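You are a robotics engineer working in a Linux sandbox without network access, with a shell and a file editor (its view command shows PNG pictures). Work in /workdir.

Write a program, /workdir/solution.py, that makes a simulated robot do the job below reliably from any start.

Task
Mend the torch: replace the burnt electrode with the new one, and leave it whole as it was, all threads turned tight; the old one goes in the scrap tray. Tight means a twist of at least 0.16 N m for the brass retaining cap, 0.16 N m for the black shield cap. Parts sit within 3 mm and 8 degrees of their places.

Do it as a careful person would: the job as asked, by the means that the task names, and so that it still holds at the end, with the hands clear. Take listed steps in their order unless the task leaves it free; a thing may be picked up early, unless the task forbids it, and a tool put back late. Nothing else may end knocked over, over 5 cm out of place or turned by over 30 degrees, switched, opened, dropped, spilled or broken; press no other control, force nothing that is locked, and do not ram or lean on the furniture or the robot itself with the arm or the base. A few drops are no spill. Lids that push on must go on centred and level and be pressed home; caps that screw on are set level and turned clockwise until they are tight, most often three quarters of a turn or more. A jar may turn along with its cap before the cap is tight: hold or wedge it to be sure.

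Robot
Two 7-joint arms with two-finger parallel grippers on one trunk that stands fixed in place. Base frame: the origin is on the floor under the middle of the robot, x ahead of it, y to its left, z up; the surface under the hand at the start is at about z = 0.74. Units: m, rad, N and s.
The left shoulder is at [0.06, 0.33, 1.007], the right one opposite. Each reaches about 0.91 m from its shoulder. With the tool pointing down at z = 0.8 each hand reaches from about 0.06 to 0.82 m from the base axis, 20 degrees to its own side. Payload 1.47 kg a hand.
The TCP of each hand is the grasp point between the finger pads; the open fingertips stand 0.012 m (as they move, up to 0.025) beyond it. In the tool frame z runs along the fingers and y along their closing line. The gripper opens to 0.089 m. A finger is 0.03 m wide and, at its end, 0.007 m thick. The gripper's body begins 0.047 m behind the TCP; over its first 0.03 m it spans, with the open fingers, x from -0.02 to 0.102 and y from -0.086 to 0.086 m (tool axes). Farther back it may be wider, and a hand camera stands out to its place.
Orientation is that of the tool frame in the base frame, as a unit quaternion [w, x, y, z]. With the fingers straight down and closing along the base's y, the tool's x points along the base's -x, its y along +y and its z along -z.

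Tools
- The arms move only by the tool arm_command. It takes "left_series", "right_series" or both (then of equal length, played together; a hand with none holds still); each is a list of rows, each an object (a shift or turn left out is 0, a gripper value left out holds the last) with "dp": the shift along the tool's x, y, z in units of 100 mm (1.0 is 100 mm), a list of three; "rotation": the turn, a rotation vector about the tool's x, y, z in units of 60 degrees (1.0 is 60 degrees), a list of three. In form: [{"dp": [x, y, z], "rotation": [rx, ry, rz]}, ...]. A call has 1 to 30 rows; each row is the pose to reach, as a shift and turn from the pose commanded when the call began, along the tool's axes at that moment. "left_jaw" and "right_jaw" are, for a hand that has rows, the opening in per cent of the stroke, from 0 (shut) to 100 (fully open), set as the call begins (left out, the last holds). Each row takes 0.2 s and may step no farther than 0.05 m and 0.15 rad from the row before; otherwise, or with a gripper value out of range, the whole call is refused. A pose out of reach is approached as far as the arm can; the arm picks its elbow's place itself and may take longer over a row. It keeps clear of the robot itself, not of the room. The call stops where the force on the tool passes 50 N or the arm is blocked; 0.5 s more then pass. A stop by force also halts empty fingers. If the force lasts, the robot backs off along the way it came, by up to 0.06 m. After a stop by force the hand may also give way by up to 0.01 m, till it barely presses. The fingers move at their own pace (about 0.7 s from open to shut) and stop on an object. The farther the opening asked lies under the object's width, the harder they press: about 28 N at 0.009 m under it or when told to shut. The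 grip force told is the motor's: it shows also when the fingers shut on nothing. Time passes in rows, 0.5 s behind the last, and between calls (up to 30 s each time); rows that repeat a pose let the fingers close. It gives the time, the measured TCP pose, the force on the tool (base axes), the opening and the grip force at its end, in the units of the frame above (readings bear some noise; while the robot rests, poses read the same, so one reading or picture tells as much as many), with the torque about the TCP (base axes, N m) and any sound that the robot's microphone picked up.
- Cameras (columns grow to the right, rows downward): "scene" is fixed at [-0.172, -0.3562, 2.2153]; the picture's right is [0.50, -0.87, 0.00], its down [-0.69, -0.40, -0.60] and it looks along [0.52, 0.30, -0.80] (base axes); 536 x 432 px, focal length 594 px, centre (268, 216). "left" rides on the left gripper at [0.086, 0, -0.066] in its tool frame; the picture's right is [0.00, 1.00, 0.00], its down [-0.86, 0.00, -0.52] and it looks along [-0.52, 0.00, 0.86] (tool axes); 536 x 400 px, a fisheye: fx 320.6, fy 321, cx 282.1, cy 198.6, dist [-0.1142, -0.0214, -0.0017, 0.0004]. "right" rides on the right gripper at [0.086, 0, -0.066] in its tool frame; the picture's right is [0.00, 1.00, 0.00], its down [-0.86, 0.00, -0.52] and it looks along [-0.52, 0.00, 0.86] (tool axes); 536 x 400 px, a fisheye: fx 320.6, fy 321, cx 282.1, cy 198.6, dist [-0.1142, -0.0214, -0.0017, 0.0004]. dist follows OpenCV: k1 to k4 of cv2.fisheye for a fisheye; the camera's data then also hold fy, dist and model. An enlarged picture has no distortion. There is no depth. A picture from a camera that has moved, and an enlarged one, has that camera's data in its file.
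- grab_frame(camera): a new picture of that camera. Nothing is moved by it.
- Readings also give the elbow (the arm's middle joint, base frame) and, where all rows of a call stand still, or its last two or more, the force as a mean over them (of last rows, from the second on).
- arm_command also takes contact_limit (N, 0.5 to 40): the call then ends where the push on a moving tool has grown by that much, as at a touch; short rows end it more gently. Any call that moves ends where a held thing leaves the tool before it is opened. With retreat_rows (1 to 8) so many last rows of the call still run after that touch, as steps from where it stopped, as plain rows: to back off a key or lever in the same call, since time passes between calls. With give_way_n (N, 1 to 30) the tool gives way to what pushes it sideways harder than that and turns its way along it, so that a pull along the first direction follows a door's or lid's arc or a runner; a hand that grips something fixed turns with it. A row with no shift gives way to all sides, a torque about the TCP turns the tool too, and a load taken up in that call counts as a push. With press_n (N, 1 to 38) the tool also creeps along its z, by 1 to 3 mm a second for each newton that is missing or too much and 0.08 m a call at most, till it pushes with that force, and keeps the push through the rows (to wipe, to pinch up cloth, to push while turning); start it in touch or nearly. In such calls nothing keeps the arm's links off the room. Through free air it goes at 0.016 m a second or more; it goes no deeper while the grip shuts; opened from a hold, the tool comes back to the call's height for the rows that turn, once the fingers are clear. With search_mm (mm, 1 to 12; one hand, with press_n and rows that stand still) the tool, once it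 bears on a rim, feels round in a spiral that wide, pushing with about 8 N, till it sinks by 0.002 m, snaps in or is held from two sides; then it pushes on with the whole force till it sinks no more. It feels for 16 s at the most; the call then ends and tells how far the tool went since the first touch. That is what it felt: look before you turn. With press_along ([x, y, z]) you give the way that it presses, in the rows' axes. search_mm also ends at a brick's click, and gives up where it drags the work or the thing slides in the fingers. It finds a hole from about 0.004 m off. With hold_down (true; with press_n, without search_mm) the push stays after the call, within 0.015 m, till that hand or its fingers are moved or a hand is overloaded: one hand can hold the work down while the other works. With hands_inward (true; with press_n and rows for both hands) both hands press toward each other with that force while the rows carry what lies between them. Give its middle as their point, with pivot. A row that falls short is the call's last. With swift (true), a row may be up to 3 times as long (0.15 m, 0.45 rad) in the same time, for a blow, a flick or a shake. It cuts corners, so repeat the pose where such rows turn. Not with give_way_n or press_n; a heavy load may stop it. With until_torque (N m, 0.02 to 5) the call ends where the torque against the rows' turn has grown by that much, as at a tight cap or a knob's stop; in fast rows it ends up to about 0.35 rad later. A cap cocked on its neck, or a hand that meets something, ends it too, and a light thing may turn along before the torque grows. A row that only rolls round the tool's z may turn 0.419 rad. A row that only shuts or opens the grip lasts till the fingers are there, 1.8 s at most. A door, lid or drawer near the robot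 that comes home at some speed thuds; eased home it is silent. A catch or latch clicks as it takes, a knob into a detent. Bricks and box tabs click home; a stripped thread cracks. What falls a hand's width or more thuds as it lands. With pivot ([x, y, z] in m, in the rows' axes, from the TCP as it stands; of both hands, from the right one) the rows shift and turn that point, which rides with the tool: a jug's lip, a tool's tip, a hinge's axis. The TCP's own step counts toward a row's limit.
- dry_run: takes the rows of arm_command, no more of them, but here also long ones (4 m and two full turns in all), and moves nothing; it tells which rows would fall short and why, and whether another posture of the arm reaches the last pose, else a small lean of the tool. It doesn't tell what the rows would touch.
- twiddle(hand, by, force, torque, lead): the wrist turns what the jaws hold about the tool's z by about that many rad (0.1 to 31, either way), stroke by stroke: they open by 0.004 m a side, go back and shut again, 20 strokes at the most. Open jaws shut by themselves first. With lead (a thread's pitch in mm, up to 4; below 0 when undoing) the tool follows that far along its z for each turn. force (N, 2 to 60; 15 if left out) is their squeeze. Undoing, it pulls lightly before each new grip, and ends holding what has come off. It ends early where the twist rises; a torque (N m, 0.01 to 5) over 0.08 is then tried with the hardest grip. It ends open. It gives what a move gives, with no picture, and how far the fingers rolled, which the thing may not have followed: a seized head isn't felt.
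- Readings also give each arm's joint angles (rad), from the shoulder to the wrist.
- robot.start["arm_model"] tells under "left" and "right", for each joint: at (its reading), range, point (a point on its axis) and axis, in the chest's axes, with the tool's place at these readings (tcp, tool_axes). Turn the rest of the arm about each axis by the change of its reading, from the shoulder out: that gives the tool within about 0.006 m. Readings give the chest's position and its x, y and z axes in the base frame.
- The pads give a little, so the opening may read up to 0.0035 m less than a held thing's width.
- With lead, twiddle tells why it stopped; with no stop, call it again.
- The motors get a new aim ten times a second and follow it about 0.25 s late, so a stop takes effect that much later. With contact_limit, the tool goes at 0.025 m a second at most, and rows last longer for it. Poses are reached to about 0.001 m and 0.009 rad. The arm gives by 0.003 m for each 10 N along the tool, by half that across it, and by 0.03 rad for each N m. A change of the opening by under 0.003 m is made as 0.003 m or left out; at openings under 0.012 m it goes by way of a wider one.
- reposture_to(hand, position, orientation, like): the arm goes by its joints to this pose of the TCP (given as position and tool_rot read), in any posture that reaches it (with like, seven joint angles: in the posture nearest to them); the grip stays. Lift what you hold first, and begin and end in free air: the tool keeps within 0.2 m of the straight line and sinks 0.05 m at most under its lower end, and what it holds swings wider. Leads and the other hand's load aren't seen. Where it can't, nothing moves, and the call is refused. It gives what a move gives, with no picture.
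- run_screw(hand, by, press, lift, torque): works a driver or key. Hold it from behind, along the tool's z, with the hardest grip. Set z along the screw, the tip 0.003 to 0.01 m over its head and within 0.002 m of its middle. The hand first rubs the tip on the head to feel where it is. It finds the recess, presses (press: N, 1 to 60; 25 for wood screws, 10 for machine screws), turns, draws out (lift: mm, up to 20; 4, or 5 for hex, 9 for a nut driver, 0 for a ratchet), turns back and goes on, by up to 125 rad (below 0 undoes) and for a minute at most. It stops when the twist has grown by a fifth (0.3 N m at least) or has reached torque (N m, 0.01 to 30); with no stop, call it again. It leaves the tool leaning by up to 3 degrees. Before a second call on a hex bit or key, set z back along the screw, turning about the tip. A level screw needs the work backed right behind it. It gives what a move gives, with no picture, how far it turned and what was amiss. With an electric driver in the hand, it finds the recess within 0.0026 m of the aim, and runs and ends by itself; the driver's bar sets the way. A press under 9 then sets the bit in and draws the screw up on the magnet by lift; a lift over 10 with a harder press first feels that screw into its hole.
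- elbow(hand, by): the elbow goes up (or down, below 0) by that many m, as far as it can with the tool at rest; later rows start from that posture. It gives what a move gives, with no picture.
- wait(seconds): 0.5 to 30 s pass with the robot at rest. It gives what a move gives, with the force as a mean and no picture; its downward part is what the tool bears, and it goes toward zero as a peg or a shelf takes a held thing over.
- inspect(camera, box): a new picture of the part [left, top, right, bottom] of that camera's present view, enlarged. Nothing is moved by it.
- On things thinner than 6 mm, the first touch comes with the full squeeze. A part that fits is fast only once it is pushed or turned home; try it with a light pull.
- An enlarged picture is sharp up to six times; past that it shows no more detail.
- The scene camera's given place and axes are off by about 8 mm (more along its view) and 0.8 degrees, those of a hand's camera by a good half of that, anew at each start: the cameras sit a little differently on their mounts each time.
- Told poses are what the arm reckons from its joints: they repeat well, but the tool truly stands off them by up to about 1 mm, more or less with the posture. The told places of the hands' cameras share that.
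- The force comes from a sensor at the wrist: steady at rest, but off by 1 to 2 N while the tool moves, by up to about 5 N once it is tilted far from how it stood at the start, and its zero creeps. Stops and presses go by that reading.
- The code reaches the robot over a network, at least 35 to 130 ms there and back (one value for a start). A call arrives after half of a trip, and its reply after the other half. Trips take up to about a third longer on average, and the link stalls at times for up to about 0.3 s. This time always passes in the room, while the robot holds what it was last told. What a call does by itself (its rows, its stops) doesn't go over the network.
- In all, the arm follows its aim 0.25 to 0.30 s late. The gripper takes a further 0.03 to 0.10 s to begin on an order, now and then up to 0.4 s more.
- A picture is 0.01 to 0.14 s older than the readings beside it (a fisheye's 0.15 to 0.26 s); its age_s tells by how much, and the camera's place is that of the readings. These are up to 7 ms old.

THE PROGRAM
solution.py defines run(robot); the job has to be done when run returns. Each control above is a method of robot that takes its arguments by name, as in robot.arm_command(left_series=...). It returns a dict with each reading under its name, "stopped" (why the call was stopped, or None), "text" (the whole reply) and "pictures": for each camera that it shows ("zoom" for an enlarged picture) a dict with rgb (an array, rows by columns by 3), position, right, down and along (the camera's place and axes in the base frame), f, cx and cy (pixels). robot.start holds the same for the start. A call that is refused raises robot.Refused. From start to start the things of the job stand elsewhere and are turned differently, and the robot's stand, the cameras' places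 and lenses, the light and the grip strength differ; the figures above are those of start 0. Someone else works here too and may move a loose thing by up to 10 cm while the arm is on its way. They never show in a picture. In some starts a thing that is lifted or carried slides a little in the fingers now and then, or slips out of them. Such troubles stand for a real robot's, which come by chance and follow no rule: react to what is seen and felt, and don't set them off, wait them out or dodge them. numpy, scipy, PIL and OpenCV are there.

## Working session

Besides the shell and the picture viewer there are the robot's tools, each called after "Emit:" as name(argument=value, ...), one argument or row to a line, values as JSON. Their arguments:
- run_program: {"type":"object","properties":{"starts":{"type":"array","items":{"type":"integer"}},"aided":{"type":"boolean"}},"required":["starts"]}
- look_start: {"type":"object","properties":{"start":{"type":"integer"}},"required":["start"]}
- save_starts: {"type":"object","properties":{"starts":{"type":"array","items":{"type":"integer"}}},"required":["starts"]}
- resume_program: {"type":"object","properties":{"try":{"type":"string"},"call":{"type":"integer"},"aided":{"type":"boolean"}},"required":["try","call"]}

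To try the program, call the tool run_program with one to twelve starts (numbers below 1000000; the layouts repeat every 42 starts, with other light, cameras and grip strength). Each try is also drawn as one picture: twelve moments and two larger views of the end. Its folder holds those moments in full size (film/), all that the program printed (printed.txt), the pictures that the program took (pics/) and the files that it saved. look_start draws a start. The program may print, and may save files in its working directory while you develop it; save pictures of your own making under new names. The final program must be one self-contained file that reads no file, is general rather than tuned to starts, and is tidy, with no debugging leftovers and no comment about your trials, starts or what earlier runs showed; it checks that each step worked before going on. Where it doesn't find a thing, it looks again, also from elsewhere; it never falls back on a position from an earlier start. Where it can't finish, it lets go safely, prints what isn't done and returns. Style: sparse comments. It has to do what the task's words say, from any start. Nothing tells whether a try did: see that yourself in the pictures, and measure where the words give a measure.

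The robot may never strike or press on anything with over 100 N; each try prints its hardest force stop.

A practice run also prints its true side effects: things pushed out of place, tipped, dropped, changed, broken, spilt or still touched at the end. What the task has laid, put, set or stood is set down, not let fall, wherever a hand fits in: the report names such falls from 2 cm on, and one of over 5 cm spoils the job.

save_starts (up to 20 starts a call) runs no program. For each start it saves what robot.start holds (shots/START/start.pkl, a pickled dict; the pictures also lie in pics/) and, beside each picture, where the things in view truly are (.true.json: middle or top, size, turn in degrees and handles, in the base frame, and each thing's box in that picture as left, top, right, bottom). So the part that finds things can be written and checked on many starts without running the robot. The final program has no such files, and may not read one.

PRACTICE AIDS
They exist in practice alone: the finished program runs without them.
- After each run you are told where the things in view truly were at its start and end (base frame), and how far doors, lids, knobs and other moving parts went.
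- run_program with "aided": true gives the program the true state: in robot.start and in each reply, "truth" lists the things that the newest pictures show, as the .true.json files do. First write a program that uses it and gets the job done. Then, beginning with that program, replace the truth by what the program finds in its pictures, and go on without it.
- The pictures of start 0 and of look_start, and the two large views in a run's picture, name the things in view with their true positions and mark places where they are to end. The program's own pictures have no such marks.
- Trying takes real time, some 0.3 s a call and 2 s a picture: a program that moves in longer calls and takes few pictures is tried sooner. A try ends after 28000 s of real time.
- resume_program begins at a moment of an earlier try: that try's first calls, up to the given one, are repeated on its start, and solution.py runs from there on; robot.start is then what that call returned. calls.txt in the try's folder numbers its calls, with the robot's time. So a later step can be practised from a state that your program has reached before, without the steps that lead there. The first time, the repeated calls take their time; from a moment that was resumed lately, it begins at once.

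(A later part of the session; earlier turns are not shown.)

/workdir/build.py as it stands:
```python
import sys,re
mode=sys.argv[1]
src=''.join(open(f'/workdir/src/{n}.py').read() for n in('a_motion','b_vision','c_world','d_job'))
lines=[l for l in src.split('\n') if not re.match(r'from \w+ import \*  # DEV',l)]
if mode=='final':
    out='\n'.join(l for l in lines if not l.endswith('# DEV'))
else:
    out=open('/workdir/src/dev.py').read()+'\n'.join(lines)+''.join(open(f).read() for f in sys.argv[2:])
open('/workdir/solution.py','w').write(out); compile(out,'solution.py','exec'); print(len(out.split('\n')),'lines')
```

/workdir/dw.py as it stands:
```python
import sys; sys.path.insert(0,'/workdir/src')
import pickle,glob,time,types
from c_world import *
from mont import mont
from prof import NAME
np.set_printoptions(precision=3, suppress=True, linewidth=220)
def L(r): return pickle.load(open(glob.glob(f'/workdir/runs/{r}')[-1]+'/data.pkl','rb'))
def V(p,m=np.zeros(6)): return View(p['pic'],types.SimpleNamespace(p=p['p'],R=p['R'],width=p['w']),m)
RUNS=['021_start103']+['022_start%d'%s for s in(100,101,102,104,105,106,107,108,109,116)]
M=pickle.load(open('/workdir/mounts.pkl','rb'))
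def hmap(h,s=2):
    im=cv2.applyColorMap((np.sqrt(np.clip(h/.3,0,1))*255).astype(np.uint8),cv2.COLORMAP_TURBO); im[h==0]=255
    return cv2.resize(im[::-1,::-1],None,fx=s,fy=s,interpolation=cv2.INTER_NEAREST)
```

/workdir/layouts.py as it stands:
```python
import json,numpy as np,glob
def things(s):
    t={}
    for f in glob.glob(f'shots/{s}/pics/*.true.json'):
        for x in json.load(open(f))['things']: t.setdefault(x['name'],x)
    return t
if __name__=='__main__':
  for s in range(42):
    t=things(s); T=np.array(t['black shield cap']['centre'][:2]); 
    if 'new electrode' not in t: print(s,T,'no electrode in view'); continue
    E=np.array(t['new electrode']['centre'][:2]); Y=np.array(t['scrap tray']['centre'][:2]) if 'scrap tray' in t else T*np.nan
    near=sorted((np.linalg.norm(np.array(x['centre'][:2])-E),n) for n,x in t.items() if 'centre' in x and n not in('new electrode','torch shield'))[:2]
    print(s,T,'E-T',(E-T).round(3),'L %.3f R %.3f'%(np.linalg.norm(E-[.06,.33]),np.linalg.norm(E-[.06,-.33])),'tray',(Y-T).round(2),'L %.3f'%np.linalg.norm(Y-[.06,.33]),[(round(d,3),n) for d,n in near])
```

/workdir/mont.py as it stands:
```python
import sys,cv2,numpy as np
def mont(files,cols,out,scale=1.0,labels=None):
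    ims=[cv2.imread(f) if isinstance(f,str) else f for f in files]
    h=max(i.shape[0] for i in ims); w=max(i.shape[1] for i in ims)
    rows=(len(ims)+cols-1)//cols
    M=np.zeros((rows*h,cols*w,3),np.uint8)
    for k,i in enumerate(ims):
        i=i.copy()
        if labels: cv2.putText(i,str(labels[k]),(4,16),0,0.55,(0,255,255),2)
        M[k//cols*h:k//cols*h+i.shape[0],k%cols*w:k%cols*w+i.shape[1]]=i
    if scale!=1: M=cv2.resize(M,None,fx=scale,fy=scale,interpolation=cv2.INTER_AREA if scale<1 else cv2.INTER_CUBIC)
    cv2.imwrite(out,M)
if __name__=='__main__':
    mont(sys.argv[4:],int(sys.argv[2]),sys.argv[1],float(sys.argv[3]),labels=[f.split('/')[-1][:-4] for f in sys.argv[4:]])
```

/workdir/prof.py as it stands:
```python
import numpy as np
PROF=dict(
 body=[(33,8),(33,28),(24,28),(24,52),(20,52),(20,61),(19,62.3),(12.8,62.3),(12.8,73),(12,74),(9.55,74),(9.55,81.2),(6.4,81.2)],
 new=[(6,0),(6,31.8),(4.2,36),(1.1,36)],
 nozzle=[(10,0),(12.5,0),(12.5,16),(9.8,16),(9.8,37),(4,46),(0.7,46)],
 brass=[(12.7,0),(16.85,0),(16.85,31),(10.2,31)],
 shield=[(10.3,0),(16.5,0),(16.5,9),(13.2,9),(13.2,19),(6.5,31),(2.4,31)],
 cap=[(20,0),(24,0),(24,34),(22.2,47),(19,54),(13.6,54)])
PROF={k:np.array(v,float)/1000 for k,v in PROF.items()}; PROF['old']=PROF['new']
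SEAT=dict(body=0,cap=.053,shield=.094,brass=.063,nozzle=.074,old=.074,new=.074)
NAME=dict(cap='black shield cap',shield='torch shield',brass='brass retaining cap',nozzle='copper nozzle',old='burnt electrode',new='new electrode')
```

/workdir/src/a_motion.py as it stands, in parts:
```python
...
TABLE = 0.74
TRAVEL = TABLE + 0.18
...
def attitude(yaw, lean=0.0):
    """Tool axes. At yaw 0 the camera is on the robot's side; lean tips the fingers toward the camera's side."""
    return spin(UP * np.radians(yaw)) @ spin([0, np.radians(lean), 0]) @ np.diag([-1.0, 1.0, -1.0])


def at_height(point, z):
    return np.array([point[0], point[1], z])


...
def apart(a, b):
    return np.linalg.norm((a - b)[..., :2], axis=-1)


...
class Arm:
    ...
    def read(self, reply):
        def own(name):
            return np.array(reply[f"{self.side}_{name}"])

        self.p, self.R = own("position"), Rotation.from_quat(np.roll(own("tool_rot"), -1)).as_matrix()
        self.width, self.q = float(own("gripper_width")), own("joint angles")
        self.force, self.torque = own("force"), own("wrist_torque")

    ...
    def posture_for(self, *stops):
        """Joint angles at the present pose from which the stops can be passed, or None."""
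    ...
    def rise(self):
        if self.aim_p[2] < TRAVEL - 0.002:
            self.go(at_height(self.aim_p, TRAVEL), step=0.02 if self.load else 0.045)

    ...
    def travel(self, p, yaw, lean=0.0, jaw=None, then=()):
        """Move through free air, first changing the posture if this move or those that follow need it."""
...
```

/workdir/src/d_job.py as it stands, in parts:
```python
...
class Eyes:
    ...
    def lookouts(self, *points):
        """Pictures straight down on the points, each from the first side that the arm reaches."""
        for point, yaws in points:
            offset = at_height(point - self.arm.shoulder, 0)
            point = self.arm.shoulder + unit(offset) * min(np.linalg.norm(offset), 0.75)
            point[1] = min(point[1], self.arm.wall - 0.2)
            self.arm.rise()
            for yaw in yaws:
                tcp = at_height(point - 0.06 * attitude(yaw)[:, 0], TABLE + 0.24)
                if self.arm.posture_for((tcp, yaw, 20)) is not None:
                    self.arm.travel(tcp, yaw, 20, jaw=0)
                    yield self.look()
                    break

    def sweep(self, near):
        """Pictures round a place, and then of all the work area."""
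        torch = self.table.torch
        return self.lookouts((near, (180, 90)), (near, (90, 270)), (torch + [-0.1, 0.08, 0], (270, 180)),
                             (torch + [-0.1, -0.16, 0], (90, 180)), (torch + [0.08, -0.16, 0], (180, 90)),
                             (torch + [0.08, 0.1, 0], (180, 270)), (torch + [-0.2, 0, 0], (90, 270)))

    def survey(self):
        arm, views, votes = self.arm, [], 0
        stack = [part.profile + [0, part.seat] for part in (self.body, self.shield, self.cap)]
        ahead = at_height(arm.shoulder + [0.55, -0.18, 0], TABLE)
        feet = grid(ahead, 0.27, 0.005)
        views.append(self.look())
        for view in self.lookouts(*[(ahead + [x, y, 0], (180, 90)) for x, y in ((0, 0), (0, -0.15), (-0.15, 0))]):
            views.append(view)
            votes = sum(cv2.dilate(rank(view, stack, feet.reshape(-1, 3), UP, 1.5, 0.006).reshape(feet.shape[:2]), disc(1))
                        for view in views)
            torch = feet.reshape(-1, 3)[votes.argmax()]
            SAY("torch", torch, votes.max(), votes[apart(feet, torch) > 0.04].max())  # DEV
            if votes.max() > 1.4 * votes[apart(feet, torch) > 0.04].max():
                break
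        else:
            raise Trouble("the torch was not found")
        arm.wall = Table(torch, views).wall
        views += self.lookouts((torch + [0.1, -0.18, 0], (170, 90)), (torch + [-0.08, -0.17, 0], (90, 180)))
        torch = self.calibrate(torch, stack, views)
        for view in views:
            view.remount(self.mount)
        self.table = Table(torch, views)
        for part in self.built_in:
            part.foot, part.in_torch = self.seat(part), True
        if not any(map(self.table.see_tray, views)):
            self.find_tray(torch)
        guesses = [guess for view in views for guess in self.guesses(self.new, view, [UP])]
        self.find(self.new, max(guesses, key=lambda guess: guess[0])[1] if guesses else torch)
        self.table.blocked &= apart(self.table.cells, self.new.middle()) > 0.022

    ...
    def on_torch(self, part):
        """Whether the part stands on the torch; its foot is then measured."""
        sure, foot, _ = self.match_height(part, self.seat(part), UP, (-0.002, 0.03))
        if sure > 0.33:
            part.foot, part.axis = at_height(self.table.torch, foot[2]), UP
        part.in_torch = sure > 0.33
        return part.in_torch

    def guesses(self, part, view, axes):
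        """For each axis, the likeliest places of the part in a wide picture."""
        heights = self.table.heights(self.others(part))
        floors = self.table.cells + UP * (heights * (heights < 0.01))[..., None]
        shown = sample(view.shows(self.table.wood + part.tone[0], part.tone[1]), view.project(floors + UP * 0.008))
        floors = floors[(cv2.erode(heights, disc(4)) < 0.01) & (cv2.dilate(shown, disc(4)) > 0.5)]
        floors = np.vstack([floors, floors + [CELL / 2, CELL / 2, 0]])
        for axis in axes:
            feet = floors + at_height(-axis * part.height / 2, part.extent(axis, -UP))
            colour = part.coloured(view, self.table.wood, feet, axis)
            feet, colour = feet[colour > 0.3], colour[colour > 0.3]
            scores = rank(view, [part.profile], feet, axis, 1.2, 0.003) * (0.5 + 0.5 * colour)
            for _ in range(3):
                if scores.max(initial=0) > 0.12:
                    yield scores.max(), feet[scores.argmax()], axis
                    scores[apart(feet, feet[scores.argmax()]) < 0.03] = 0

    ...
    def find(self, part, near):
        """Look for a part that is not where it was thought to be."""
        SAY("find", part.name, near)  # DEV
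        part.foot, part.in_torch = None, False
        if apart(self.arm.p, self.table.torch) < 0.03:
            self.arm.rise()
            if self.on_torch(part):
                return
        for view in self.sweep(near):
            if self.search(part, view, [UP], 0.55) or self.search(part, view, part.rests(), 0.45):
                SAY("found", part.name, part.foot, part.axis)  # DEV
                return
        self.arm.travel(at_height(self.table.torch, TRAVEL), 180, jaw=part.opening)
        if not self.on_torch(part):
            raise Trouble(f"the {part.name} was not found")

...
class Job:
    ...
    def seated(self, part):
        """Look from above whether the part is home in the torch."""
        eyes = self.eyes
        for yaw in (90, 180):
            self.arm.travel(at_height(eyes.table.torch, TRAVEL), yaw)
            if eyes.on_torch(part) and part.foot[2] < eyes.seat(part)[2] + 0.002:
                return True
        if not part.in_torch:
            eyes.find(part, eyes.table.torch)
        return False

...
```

```bash
cd /workdir && cat runs/023_start100/say.txt | cut -c1-170; python layouts.py | cut -c1-150
```

```text
[c4 p1] torch [0.6949 0.1551 0.74  ] 1.096 0.3971
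[c12 p11] calibrated [0.6994 0.16   0.74  ] [0.7709 0.8374 0.7418] [ 0.0058  0.0012 -0.005  -0.0009  0.0014  0.0046]
[c12 p11] find new electrode [0.7154 0.252  0.74  ]
[c12 p12]   match new electrode [0.6995 0.1603 0.8328] [0. 0. 1.] [0.1994] 0.0
[c13 p14]   match new electrode [0.7691 0.0712 0.746 ] [ 0.9996  0.0253 -0.0096] [0.3307] 0.0
[c13 p14]   match new electrode [0.7998 0.0715 0.746 ] [-0.9996  0.0254 -0.016 ] [0.3742] 0.0
[c13 p14]   match new electrode [0.7689 0.0862 0.746 ] [ 0.9623 -0.2715 -0.0165] [0.2441] 0.0
[c13 p14]   match new electrode [0.7662 0.0691 0.746 ] [0.9812 0.1927 0.0114] [0.2171] 0.0
[c13 p14]   match new electrode [0.7999 0.0789 0.746 ] [-0.9654 -0.2608 -0.0022] [0.1875] 0.0
[c13 p14]   match new electrode [0.8031 0.0779 0.746 ] [-0.9963  0.0853  0.0088] [0.1784] 0.0
[c14 p16]   match new electrode [0.7158 0.251  0.74  ] [0. 0. 1.] [0.7072] 0.68033856
[c14 p16] found new electrode [0.7158 0.251  0.74  ] [0. 0. 1.]
[c14 p16] HANDLE black shield cap park True
[c16 p17]   match black shield cap [0.6993 0.1598 0.7934] [0. 0. 1.] [0.7032] 1.0
[c50 p17] choose (array([0.5874, 0.1806, 0.7738]), 90, np.float64(-0.1528502099619118)) 3 False
[c53 p18] gap black shield cap -0.000688 [0.  0.  1.1]
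[c55 p19]   match black shield cap [0.5874 0.1799 0.74  ] [0. 0. 1.] [0.8129] 0.93333334
[c55 p19] HANDLE shield park True
[c57 p20]   match shield [0.6987 0.16   0.8339] [0. 0. 1.] [0.7499] 0.8666667
[c61 p20] choose (array([0.5514, 0.2522, 0.7666]), 90, np.float64(0.0)) 3 False
[c65 p21] gap shield 0.0001 [-0.4  0.5  0.2]
[c67 p22]   match shield [0.552  0.2519 0.74  ] [0. 0. 1.] [0.6859] 0.68958336
[c67 p22] HANDLE brass retaining cap park True
[c69 p23]   match brass retaining cap [0.6994 0.1602 0.8034] [0. 0. 1.] [0.6091] 0.8130208
[c102 p23] choose (array([0.5274, 0.1198, 0.771 ]), 90, np.float64(-0.03964272668716262)) 3 False
[c105 p24] gap brass retaining cap 0.0002342 [ 0.4  0.  -0.4]
[c107 p25]   match brass retaining cap [0.5275 0.1205 0.74  ] [0. 0. 1.] [0.823] 0.91875
[c107 p25] HANDLE nozzle park True
[c109 p26]   match nozzle [0.6991 0.1601 0.8145] [0. 0. 1.] [0.7284] 0.8666667
[c113 p26] choose (array([0.5034, 0.1918, 0.7839]), 90, np.float64(-0.00011446438909956669)) 3 False
[c116 p27] gap nozzle 0.0001641 [0.4 0.5 0.3]
[c118 p28]   match nozzle [0.5037 0.1918 0.74  ] [0. 0. 1.] [0.7703] 0.7083333
[c118 p28] HANDLE burnt electrode scrap True
[c120 p29]   match burnt electrode [0.6994 0.1599 0.8142] [0. 0. 1.] [0.5792] 0.73125
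[c124 p29] choose (array([0.6081, 0.0156, 0.7833]), 150, 0) 3 False
[c127 p30] gap burnt electrode -3.801e-05 [0.3 0.2 0.2]
[c129 p31]   match burnt electrode [0.6074 0.0159 0.744 ] [0. 0. 1.] [0.7019] 0.65416664
[c130 p32] tray [0.6114 0.012  0.74  ] [0.6074 0.0159 0.744 ]
[c130 p32] HANDLE new electrode fit_on False
[c130 p32] choose (array([0.7158, 0.251 , 0.779 ]), 90, 0) 3 False
[c131 p33]   match new electrode [0.7159 0.2499 0.74  ] [0. 0. 1.] [0.8078] 0.6813802
[c132 p34]   match new electrode [0.7163 0.2506 0.74  ] [0. 0. 1.] [0.6974] 0.897526
[c135 p35]   match new electrode [0.716  0.2502 0.74  ] [0. 0. 1.] [0.6722] 0.5963542
[c140 p35] gap new electrode -9.86e-05 [0.2 0.5 0.9]
[c143 p36]   match new electrode [0.6997 0.1599 0.8136] [0. 0. 1.] [0.6343] 0.78333336
[c143 p36] HANDLE nozzle fit_on False
[c143 p36] choose (array([0.5037, 0.1918, 0.784 ]), 90, 0) 3 False
[c144 p37]   match nozzle [0.5038 0.1917 0.74  ] [0. 0. 1.] [0.8482] 0.93333334
[c145 p38]   match nozzle [0.5038 0.1914 0.74  ] [0. 0. 1.] [0.7676] 0.7904297
[c148 p39]   match nozzle [0.5036 0.1912 0.74  ] [0. 0. 1.] [0.7116] 0.53333336
[c153 p39] gap nozzle -0.0004009 [0.2 0.3 0.5]
[c156 p40]   match nozzle [0.6997 0.1601 0.8137] [0. 0. 1.] [0.7163] 0.8666667
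[c156 p40] HANDLE brass retaining cap fit_on False
[c156 p40] choose (array([0.5275, 0.1205, 0.771 ]), 90, 0) 3 False
[c157 p41]   match brass retaining cap [0.5276 0.1205 0.74  ] [0. 0. 1.] [0.8372] 1.0
[c158 p42]   match brass retaining cap [0.5273 0.1204 0.74  ] [0. 0. 1.] [0.8009] 0.93333334
[c161 p43]   match brass retaining cap [0.5273 0.1207 0.74  ] [0. 0. 1.] [0.8378] 0.56666666
[c166 p43] gap brass retaining cap 0.004498 [0.1 0.3 0.2]
[c189 p44]   match brass retaining cap [0.699 0.16  0.803] [0. 0. 1.] [0.6611] 0.5170573
[c195 p45]   match brass retaining cap [0.6994 0.1599 0.8032] [0. 0. 1.] [0.6275] 0.8
[c195 p45] HANDLE shield fit_on False
[c195 p45] choose (array([0.552 , 0.2519, 0.767 ]), 90, 0) 3 False
[c197 p46]   match shield [0.5518 0.2521 0.74  ] [0. 0. 1.] [0.8275] 0.8666667
[c198 p47]   match shield [0.5518 0.2522 0.74  ] [0. 0. 1.] [0.673] 0.6666667
[c201 p48]   match shield [0.5518 0.2521 0.74  ] [0. 0. 1.] [0.712] 0.73333335
[c206 p48] gap shield -9.989e-05 [0.3 0.1 0.2]
[c209 p49]   match shield [0.6997 0.1597 0.8342] [0. 0. 1.] [0.7323] 0.8666667
[c209 p49] HANDLE black shield cap fit_on False
[c209 p49] choose (array([0.5874, 0.1799, 0.773 ]), 90, 0) 3 False
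[c210 p50]   match black shield cap [0.5874 0.1802 0.74  ] [0. 0. 1.] [0.838] 0.8
[c211 p51]   match black shield cap [0.5883 0.1855 0.74  ] [0. 0. 1.] [0.0734] 0.0
[c211 p51] find black shield cap [0.5874 0.1802 0.74  ]
[c214 p53]   match black shield cap [0.5402 0.201  0.74  ] [0. 0. 1.] [0.8022] 0.2
[c214 p54]   match black shield cap [0.5401 0.201  0.74  ] [0. 0. 1.] [0.7952] 0.2
[c214 p54]   match black shield cap [0.5443 0.2011 0.794 ] [ 0.  0. -1.] [0.3048] 0.0
[c214 p54]   match black shield cap [0.5333 0.2327 0.764 ] [ 0.165  -0.9861 -0.0199] [0.1859] 0.26666668
[c214 p54]   match black shield cap [0.5105 0.203  0.764 ] [ 0.9992 -0.04   -0.0088] [0.1996] 0.2
[c214 p54]   match black shield cap [0.5131 0.1844 0.764 ] [ 0.8244  0.5659 -0.0116] [0.2001] 0.13333334
[c214 p54]   match black shield cap [0.5114 0.2171 0.764 ] [ 0.8633 -0.4975 -0.0847] [0.1912] 0.23125
[c214 p54]   match black shield cap [0.5256 0.2302 0.764 ] [ 0.4151 -0.9092 -0.032 ] [0.1586] 0.26666668
[c214 p54]   match black shield cap [0.5091 0.2081 0.764 ] [ 0.9772 -0.2078 -0.0435] [0.1941] 0.21145834
[c214 p54] found black shield cap [0.5401 0.201  0.74  ] [0. 0. 1.]
[c214 p54] HANDLE black shield cap fit_on False
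[c214 p54] choose (array([0.5401, 0.201 , 0.773 ]), 90, 0) 3 False
[c215 p55]   match black shield cap [0.5402 0.2009 0.74  ] [0. 0. 1.] [0.8041] 1.0
[c216 p56]   match black shield cap [0.5402 0.2012 0.74  ] [0. 0. 1.] [0.7926] 1.0
[c219 p57]   match black shield cap [0.5402 0.2013 0.74  ] [0. 0. 1.] [0.8194] 0.93333334
[c225 p57] gap black shield cap 0.004601 [0.4 0.7 0.3]
[c248 p58]   match black shield cap [0.6998 0.1599 0.7937] [0. 0. 1.] [0.6562] 0.93333334
[c256 p59]   match black shield cap [0.6994 0.16   0.7935] [0. 0. 1.] [0.6861] 1.0
0 [0.65 0.16] E-T [ 0.04  -0.172] L 0.717 R 0.706 tray [-0.04 -0.13] L 0.626 [(np.float64(0.091), 'scrap tray'), (np.float64(0.11), 'drive roll')]
1 [0.6  0.21] E-T [0.076 0.   ] L 0.628 R 0.819 tray [ 0.01 -0.14] L 0.607 [(np.float64(0.076), 'black shield cap'), (np.float64(0.157), 'scrap tray')
2 [0.6  0.16] E-T [0.049 0.086] L 0.595 R 0.824 tray [nan nan] L nan [(np.float64(0.099), 'black shield cap'), (np.float64(0.346), 'drive roll')]
3 [0.65 0.21] E-T [ 0.141 -0.041] L 0.749 R 0.885 tray [nan nan] L nan [(np.float64(0.147), 'black shield cap'), (np.float64(0.275), 'drive roll')]
4 [0.6  0.16] E-T [-0.013  0.088] L 0.533 R 0.782 tray [-0.01 -0.13] L 0.610 [(np.float64(0.089), 'black shield cap'), (np.float64(0.218), 'scrap tray
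5 [0.6  0.16] E-T [-0.072 -0.054] L 0.519 R 0.640 tray [-0.01 -0.15] L 0.620 [(np.float64(0.09), 'black shield cap'), (np.float64(0.117), 'scrap tray'
6 [0.65 0.16] E-T [ 0.141 -0.146] L 0.796 R 0.808 tray [-0.06 -0.13] L 0.611 [(np.float64(0.198), 'brass wire guide'), (np.float64(0.2), 'scrap tray')
7 [0.7  0.26] E-T [ 0.141 -0.103] L 0.800 R 0.920 tray [-0.1  -0.14] L 0.577 [(np.float64(0.175), 'black shield cap'), (np.float64(0.232), 'drive roll
8 [0.6  0.21] E-T [ 0.094 -0.269] L 0.744 R 0.689 tray [0.11 0.01] L 0.663 [(np.float64(0.1), 'white wire guide'), (np.float64(0.136), 'drive roll')]
9 [0.7  0.21] E-T [ 0.009 -0.071] L 0.677 R 0.801 tray [-0.12 -0.04] L 0.545 [(np.float64(0.072), 'black shield cap'), (np.float64(0.132), 'scrap tray
10 [0.55 0.16] E-T [ 0.189 -0.165] L 0.757 R 0.753 tray [-0.03 -0.15] L 0.564 [(np.float64(0.101), 'black roll knob'), (np.float64(0.203), 'brass wire
11 [0.55 0.16] E-T [ 0.107 -0.017] L 0.626 R 0.762 tray [-0.09 -0.13] L 0.495 [(np.float64(0.108), 'black shield cap'), (np.float64(0.228), 'scrap tra
12 [0.65 0.16] E-T [0.12  0.038] L 0.722 R 0.885 tray [-0.05 -0.14] L 0.622 [(np.float64(0.126), 'black shield cap'), (np.float64(0.243), 'scrap tray'
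13 [0.55 0.16] E-T [ 0.097 -0.039] L 0.623 R 0.740 tray [ 0.   -0.14] L 0.583 [(np.float64(0.105), 'black shield cap'), (np.float64(0.139), 'scrap tra
14 [0.6  0.26] E-T [-0.045  0.101] L 0.496 R 0.850 tray [-0.05 -0.15] L 0.537 [(np.float64(0.111), 'black shield cap'), (np.float64(0.25), 'scrap tray
15 [0.55 0.16] E-T [ 0.118 -0.107] L 0.668 R 0.719 tray [ 0.13 -0.02] L 0.653 [(np.float64(0.086), 'scrap tray'), (np.float64(0.159), 'black shield ca
16 [0.7  0.16] E-T [0.017 0.09 ] L 0.662 R 0.876 tray [-0.09 -0.15] L 0.636 [(np.float64(0.092), 'black shield cap'), (np.float64(0.263), 'scrap tray'
17 [0.6  0.16] E-T [0.097 0.022] L 0.654 R 0.817 tray [-0.01 -0.15] L 0.618 [(np.float64(0.099), 'black shield cap'), (np.float64(0.203), 'scrap tray'
18 [0.65 0.26] E-T [ 0.014 -0.111] L 0.631 R 0.771 tray [-0.07 -0.15] L 0.568 [(np.float64(0.09), 'scrap tray'), (np.float64(0.112), 'black shield cap
19 [0.55 0.16] E-T [ 0.036 -0.125] L 0.603 R 0.640 tray [-0.09 -0.14] L 0.508 [(np.float64(0.121), 'scrap tray'), (np.float64(0.13), 'black shield cap
20 [0.55 0.16] E-T [0.147 0.038] L 0.651 R 0.827 tray [-0.03 -0.14] L 0.556 [(np.float64(0.152), 'black shield cap'), (np.float64(0.245), 'scrap tray'
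21 [0.55 0.16] E-T [ 0.161 -0.204] L 0.751 R 0.711 tray [-0.01 -0.16] L 0.585 [(np.float64(0.053), 'black roll knob'), (np.float64(0.155), 'brass wire
22 [0.65 0.26] E-T [ 0.154 -0.047] L 0.753 R 0.921 tray [-0.02 -0.15] L 0.606 [(np.float64(0.161), 'black shield cap'), (np.float64(0.202), 'scrap tra
23 [0.7  0.21] E-T [0.075 0.05 ] L 0.718 R 0.927 tray [nan nan] L nan [(np.float64(0.09), 'black shield cap')]
24 [0.7  0.21] E-T [ 0.101 -0.036] L 0.757 R 0.896 tray [-0.04 -0.14] L 0.652 [(np.float64(0.107), 'black shield cap'), (np.float64(0.179), 'scrap tra
25 [0.55 0.16] E-T [ 0.083 -0.05 ] L 0.614 R 0.722 tray [-0.05 -0.14] L 0.540 [(np.float64(0.097), 'black shield cap'), (np.float64(0.158), 'scrap tra
26 [0.7  0.21] E-T [-0.139 -0.089] L 0.543 R 0.674 tray [nan nan] L nan [(np.float64(0.165), 'black shield cap'), (np.float64(0.187), 'drive roll')]
27 [0.6  0.16] E-T [ 0.101 -0.011] L 0.666 R 0.800 tray [-0.05 -0.14] L 0.574 [(np.float64(0.102), 'black shield cap'), (np.float64(0.201), 'scrap tra
28 [0.7  0.26] E-T [ 0.013 -0.095] L 0.674 R 0.819 tray [nan nan] L nan [(np.float64(0.096), 'black shield cap')]
29 [0.6  0.26] E-T [-0.011 -0.118] L 0.561 R 0.709 tray [-0.09 -0.13] L 0.491 [(np.float64(0.082), 'scrap tray'), (np.float64(0.119), 'black shield ca
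30 [0.7  0.26] E-T [ 0.09  -0.217] L 0.784 R 0.820 tray [nan nan] L nan [(np.float64(0.179), 'blue wire guide'), (np.float64(0.235), 'black shield cap
31 [0.55 0.16] E-T [ 0.005 -0.116] L 0.572 R 0.620 tray [-0.11 -0.03] L 0.428 [(np.float64(0.116), 'black shield cap'), (np.float64(0.139), 'drive rol
32 [0.7  0.26] E-T [ 0.204 -0.103] L 0.862 R 0.974 tray [-0.06 -0.12] L 0.608 [(np.float64(0.229), 'black shield cap'), (np.float64(0.268), 'scrap tra
33 [0.6  0.21] E-T [ 0.094 -0.017] L 0.649 R 0.822 tray [-0.08 -0.14] L 0.530 [(np.float64(0.096), 'black shield cap'), (np.float64(0.216), 'scrap tra
34 [0.55 0.16] E-T [-0.101 -0.052] L 0.448 R 0.586 tray [nan nan] L nan [(np.float64(0.114), 'black shield cap'), (np.float64(0.205), 'drive roll')]
35 [0.65 0.16] E-T [-0.02   0.092] L 0.575 R 0.815 tray [-0.07 -0.12] L 0.595 [(np.float64(0.094), 'black shield cap'), (np.float64(0.213), 'scrap tra
36 [0.65 0.21] E-T [ 0.045 -0.197] L 0.710 R 0.722 tray [-0.13 -0.09] L 0.510 [(np.float64(0.099), 'drive roll'), (np.float64(0.136), 'white wire guid
37 [0.7  0.21] E-T [-0.017 -0.089] L 0.657 R 0.769 tray [-0.11 -0.07] L 0.561 [(np.float64(0.091), 'black shield cap'), (np.float64(0.098), 'scrap tra
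38 [0.7  0.16] E-T [ 0.115 -0.032] L 0.782 R 0.883 tray [-0.04 -0.14] L 0.673 [(np.float64(0.119), 'black shield cap'), (np.float64(0.189), 'scrap tra
39 [0.65 0.16] E-T [ 0.032 -0.101] L 0.678 R 0.734 tray [-0.08 -0.1 ] L 0.576 [(np.float64(0.106), 'black shield cap'), (np.float64(0.111), 'scrap tra
40 [0.55 0.16] E-T [0.112 0.011] L 0.623 R 0.783 tray [-0.08 -0.15] L 0.516 [(np.float64(0.113), 'black shield cap'), (np.float64(0.251), 'scrap tray'
41 [0.6  0.26] E-T [ 0.024 -0.145] L 0.604 R 0.718 tray [-0.13 -0.05] L 0.430 [(np.float64(0.121), 'drive roll'), (np.float64(0.147), 'black shield ca
```

View /workdir/runs/023_start100/film.png

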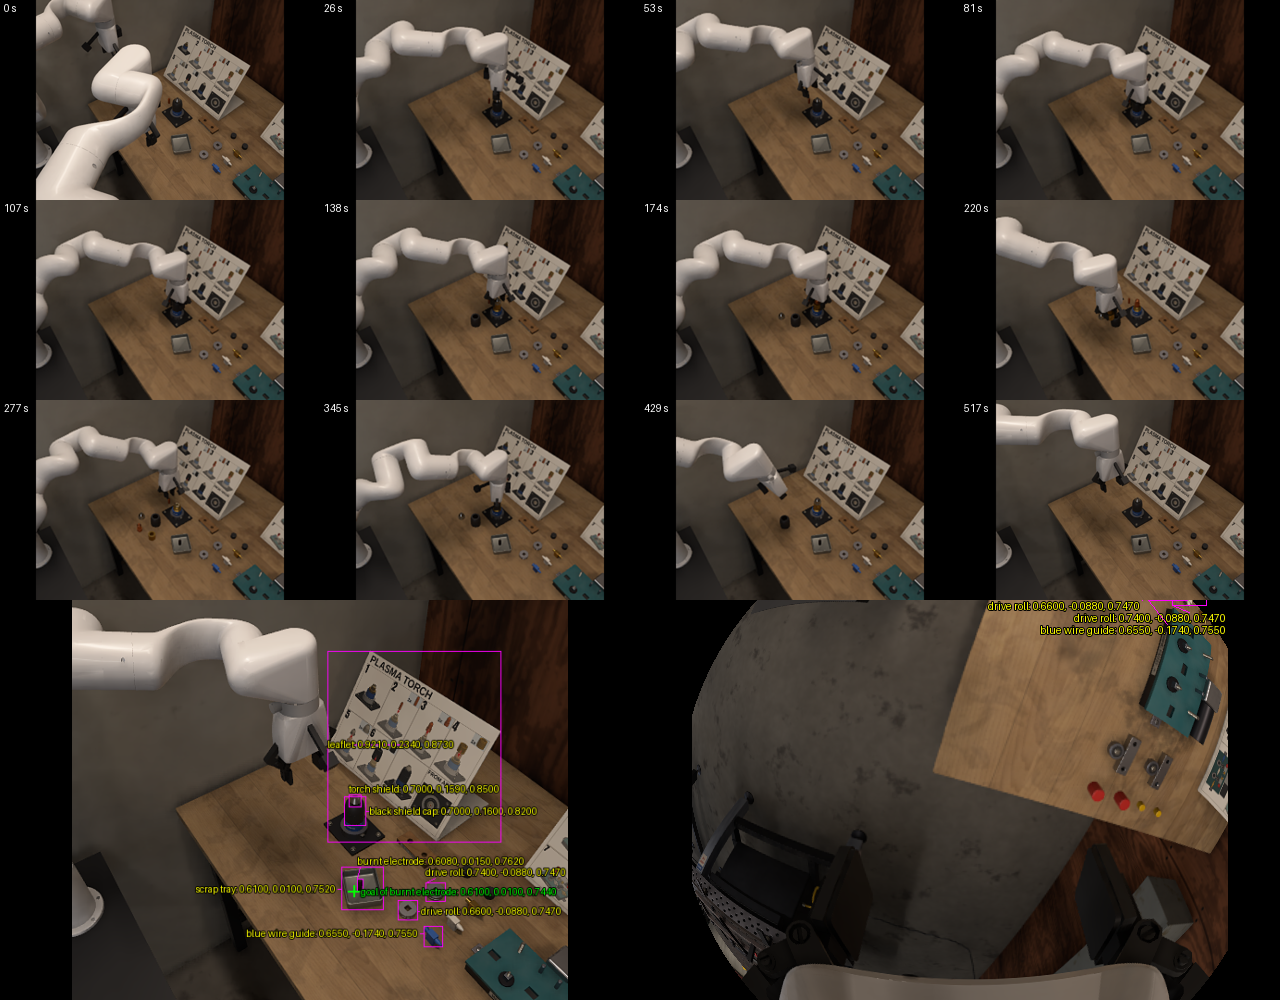

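```bash
cd /workdir && cat > sp.py <<'E'
from dw import *
r=sys.argv[1]; D=L(r); ids=[int(x) for x in sys.argv[2:]]
ims=[((D['pics'][i]['pic']['rgb'][:,:,::-1]/255.)**.75*255).astype(np.uint8) for i in ids]
mont(ims,min(4,len(ims)),'/workdir/v/a.png',labels=ids,scale=1 if len(ims)<=6 else .75)
for i in ids: p=D['pics'][i]; print(i,p['n'],p['p'],'yaw %.0f'%(np.degrees(np.arctan2(-p['R'][0,1],p['R'][1,1]))%360),p['w'])
E
python sp.py 023_start100 0 1 2 3 13 15 52 53
```

```text
0 3 [0.56  0.15  1.047] yaw 270 0.0
1 4 [0.55 0.15 0.98] yaw 180 0.0
2 5 [0.676 0.015 0.98 ] yaw 170 0.0
3 6 [0.615 0.045 0.98 ] yaw 90 0.0
13 13 [0.655 0.252 0.98 ] yaw 180 0.0
15 14 [0.6   0.179 0.98 ] yaw 270 0.0
52 214 [0.528 0.18  0.98 ] yaw 180 0.0
53 214 [0.528 0.18  0.98 ] yaw 180 0.0
```

View /workdir/v/a.png

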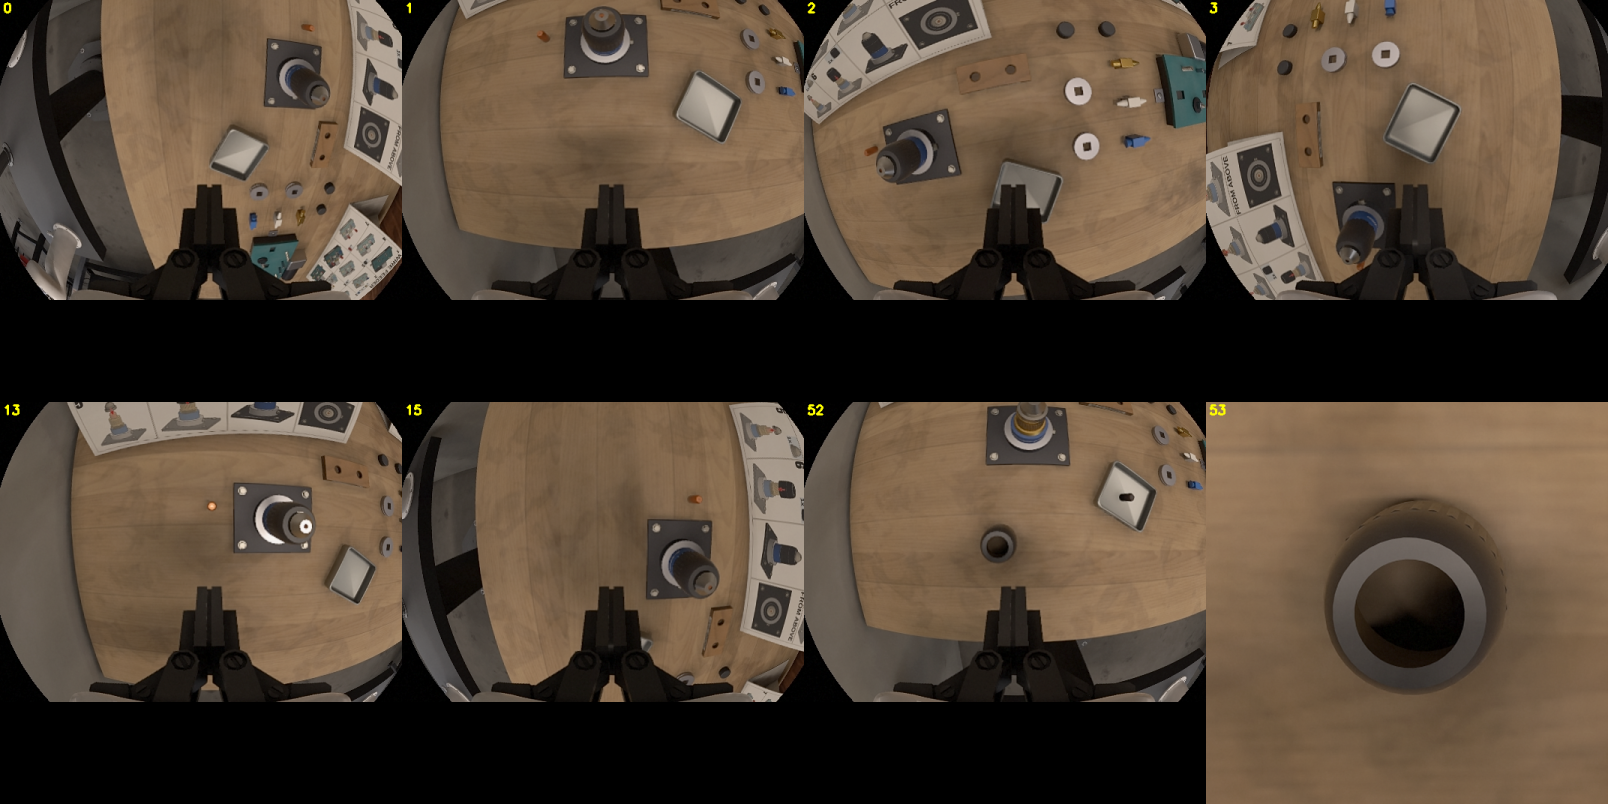

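```bash
cd /workdir && python - <<'E'
s=open('src/d_job.py').read()
def rep(a,b):
    global s
    assert s.count(a)==1,(s.count(a),a); s=s.replace(a,b)
rep('"""Pictures straight down on the points, each from the first side that the arm reaches."""','"""Slanting pictures of the points, each from the first side that the arm reaches."""')
rep("min(np.linalg.norm(offset), 0.75)","min(np.linalg.norm(offset), 0.85)")
rep('''point - 0.06 * attitude(yaw)[:, 0], TABLE + 0.24)
                if self.arm.posture_for((tcp, yaw, 20)) is not None:
                    self.arm.travel(tcp, yaw, 20, jaw=0)''','''point - 0.15 * attitude(yaw)[:, 0], TABLE + 0.24)
                if self.arm.posture_for((tcp, yaw, 30)) is not None:
                    self.arm.travel(tcp, yaw, 30, jaw=0)''')
rep('''self.lookouts((near, (180, 90)), (near, (90, 270)), (torch + [-0.1, 0.08, 0], (270, 180)),
                             (torch + [-0.1, -0.16, 0], (90, 180)), (torch + [0.08, -0.16, 0], (180, 90)),
                             (torch + [0.08, 0.1, 0], (180, 270)), (torch + [-0.2, 0, 0], (90, 270)))''',
'''self.lookouts((near, (180, 135, 225)), (near, (270, 90, 225)), (torch + [-0.1, 0.12, 0], (270, 225)),
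                             (torch + [-0.1, -0.18, 0], (90, 135)), (torch + [0.12, -0.18, 0], (170, 135)),
                             (torch + [0.12, 0.08, 0], (180, 225)), (torch + [-0.22, -0.05, 0], (90, 270)))''')
rep("arm.shoulder + [0.55, -0.18, 0]","arm.shoulder + [0.6, -0.15, 0]")
rep("(180, 90)) for x, y in ((0, 0), (0, -0.15), (-0.15, 0))])","(180, 90)) for x, y in ((0, 0), (0.05, -0.15), (-0.15, -0.1))])")
rep('''self.lookouts((torch + [0.1, -0.18, 0], (170, 90)), (torch + [-0.08, -0.17, 0], (90, 180)))''',
'''self.lookouts((torch + [0.17, 0.03, 0], (180, 200)), (torch + [0.17, -0.2, 0], (170, 150)),
                               (torch + [-0.08, -0.2, 0], (90, 135)))''')
rep('''        if apart(self.arm.p, self.table.torch) < 0.03:
            self.arm.rise()
            if self.on_torch(part):
                return
''','''        if apart(near, self.table.torch) < 0.04 and self.over_torch(part, 90):
            return
''')
rep('''        self.arm.travel(at_height(self.table.torch, TRAVEL), 180, jaw=part.opening)
        if not self.on_torch(part):
''','''        if not self.over_torch(part, 180):
''')
rep('''    def guesses(self''','''    def over_torch(self, part, yaw):
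        self.arm.travel(at_height(self.table.torch, TRAVEL), yaw, jaw=part.opening)
        return self.on_torch(part)

    def guesses(self''')
rep('''            self.arm.travel(at_height(eyes.table.torch, TRAVEL), yaw)
            if eyes.on_torch(part) and''','''            if eyes.over_torch(part, yaw) and''')
open('src/d_job.py','w').write(s)
E
python build.py dev
```

```text
1099 lines
```

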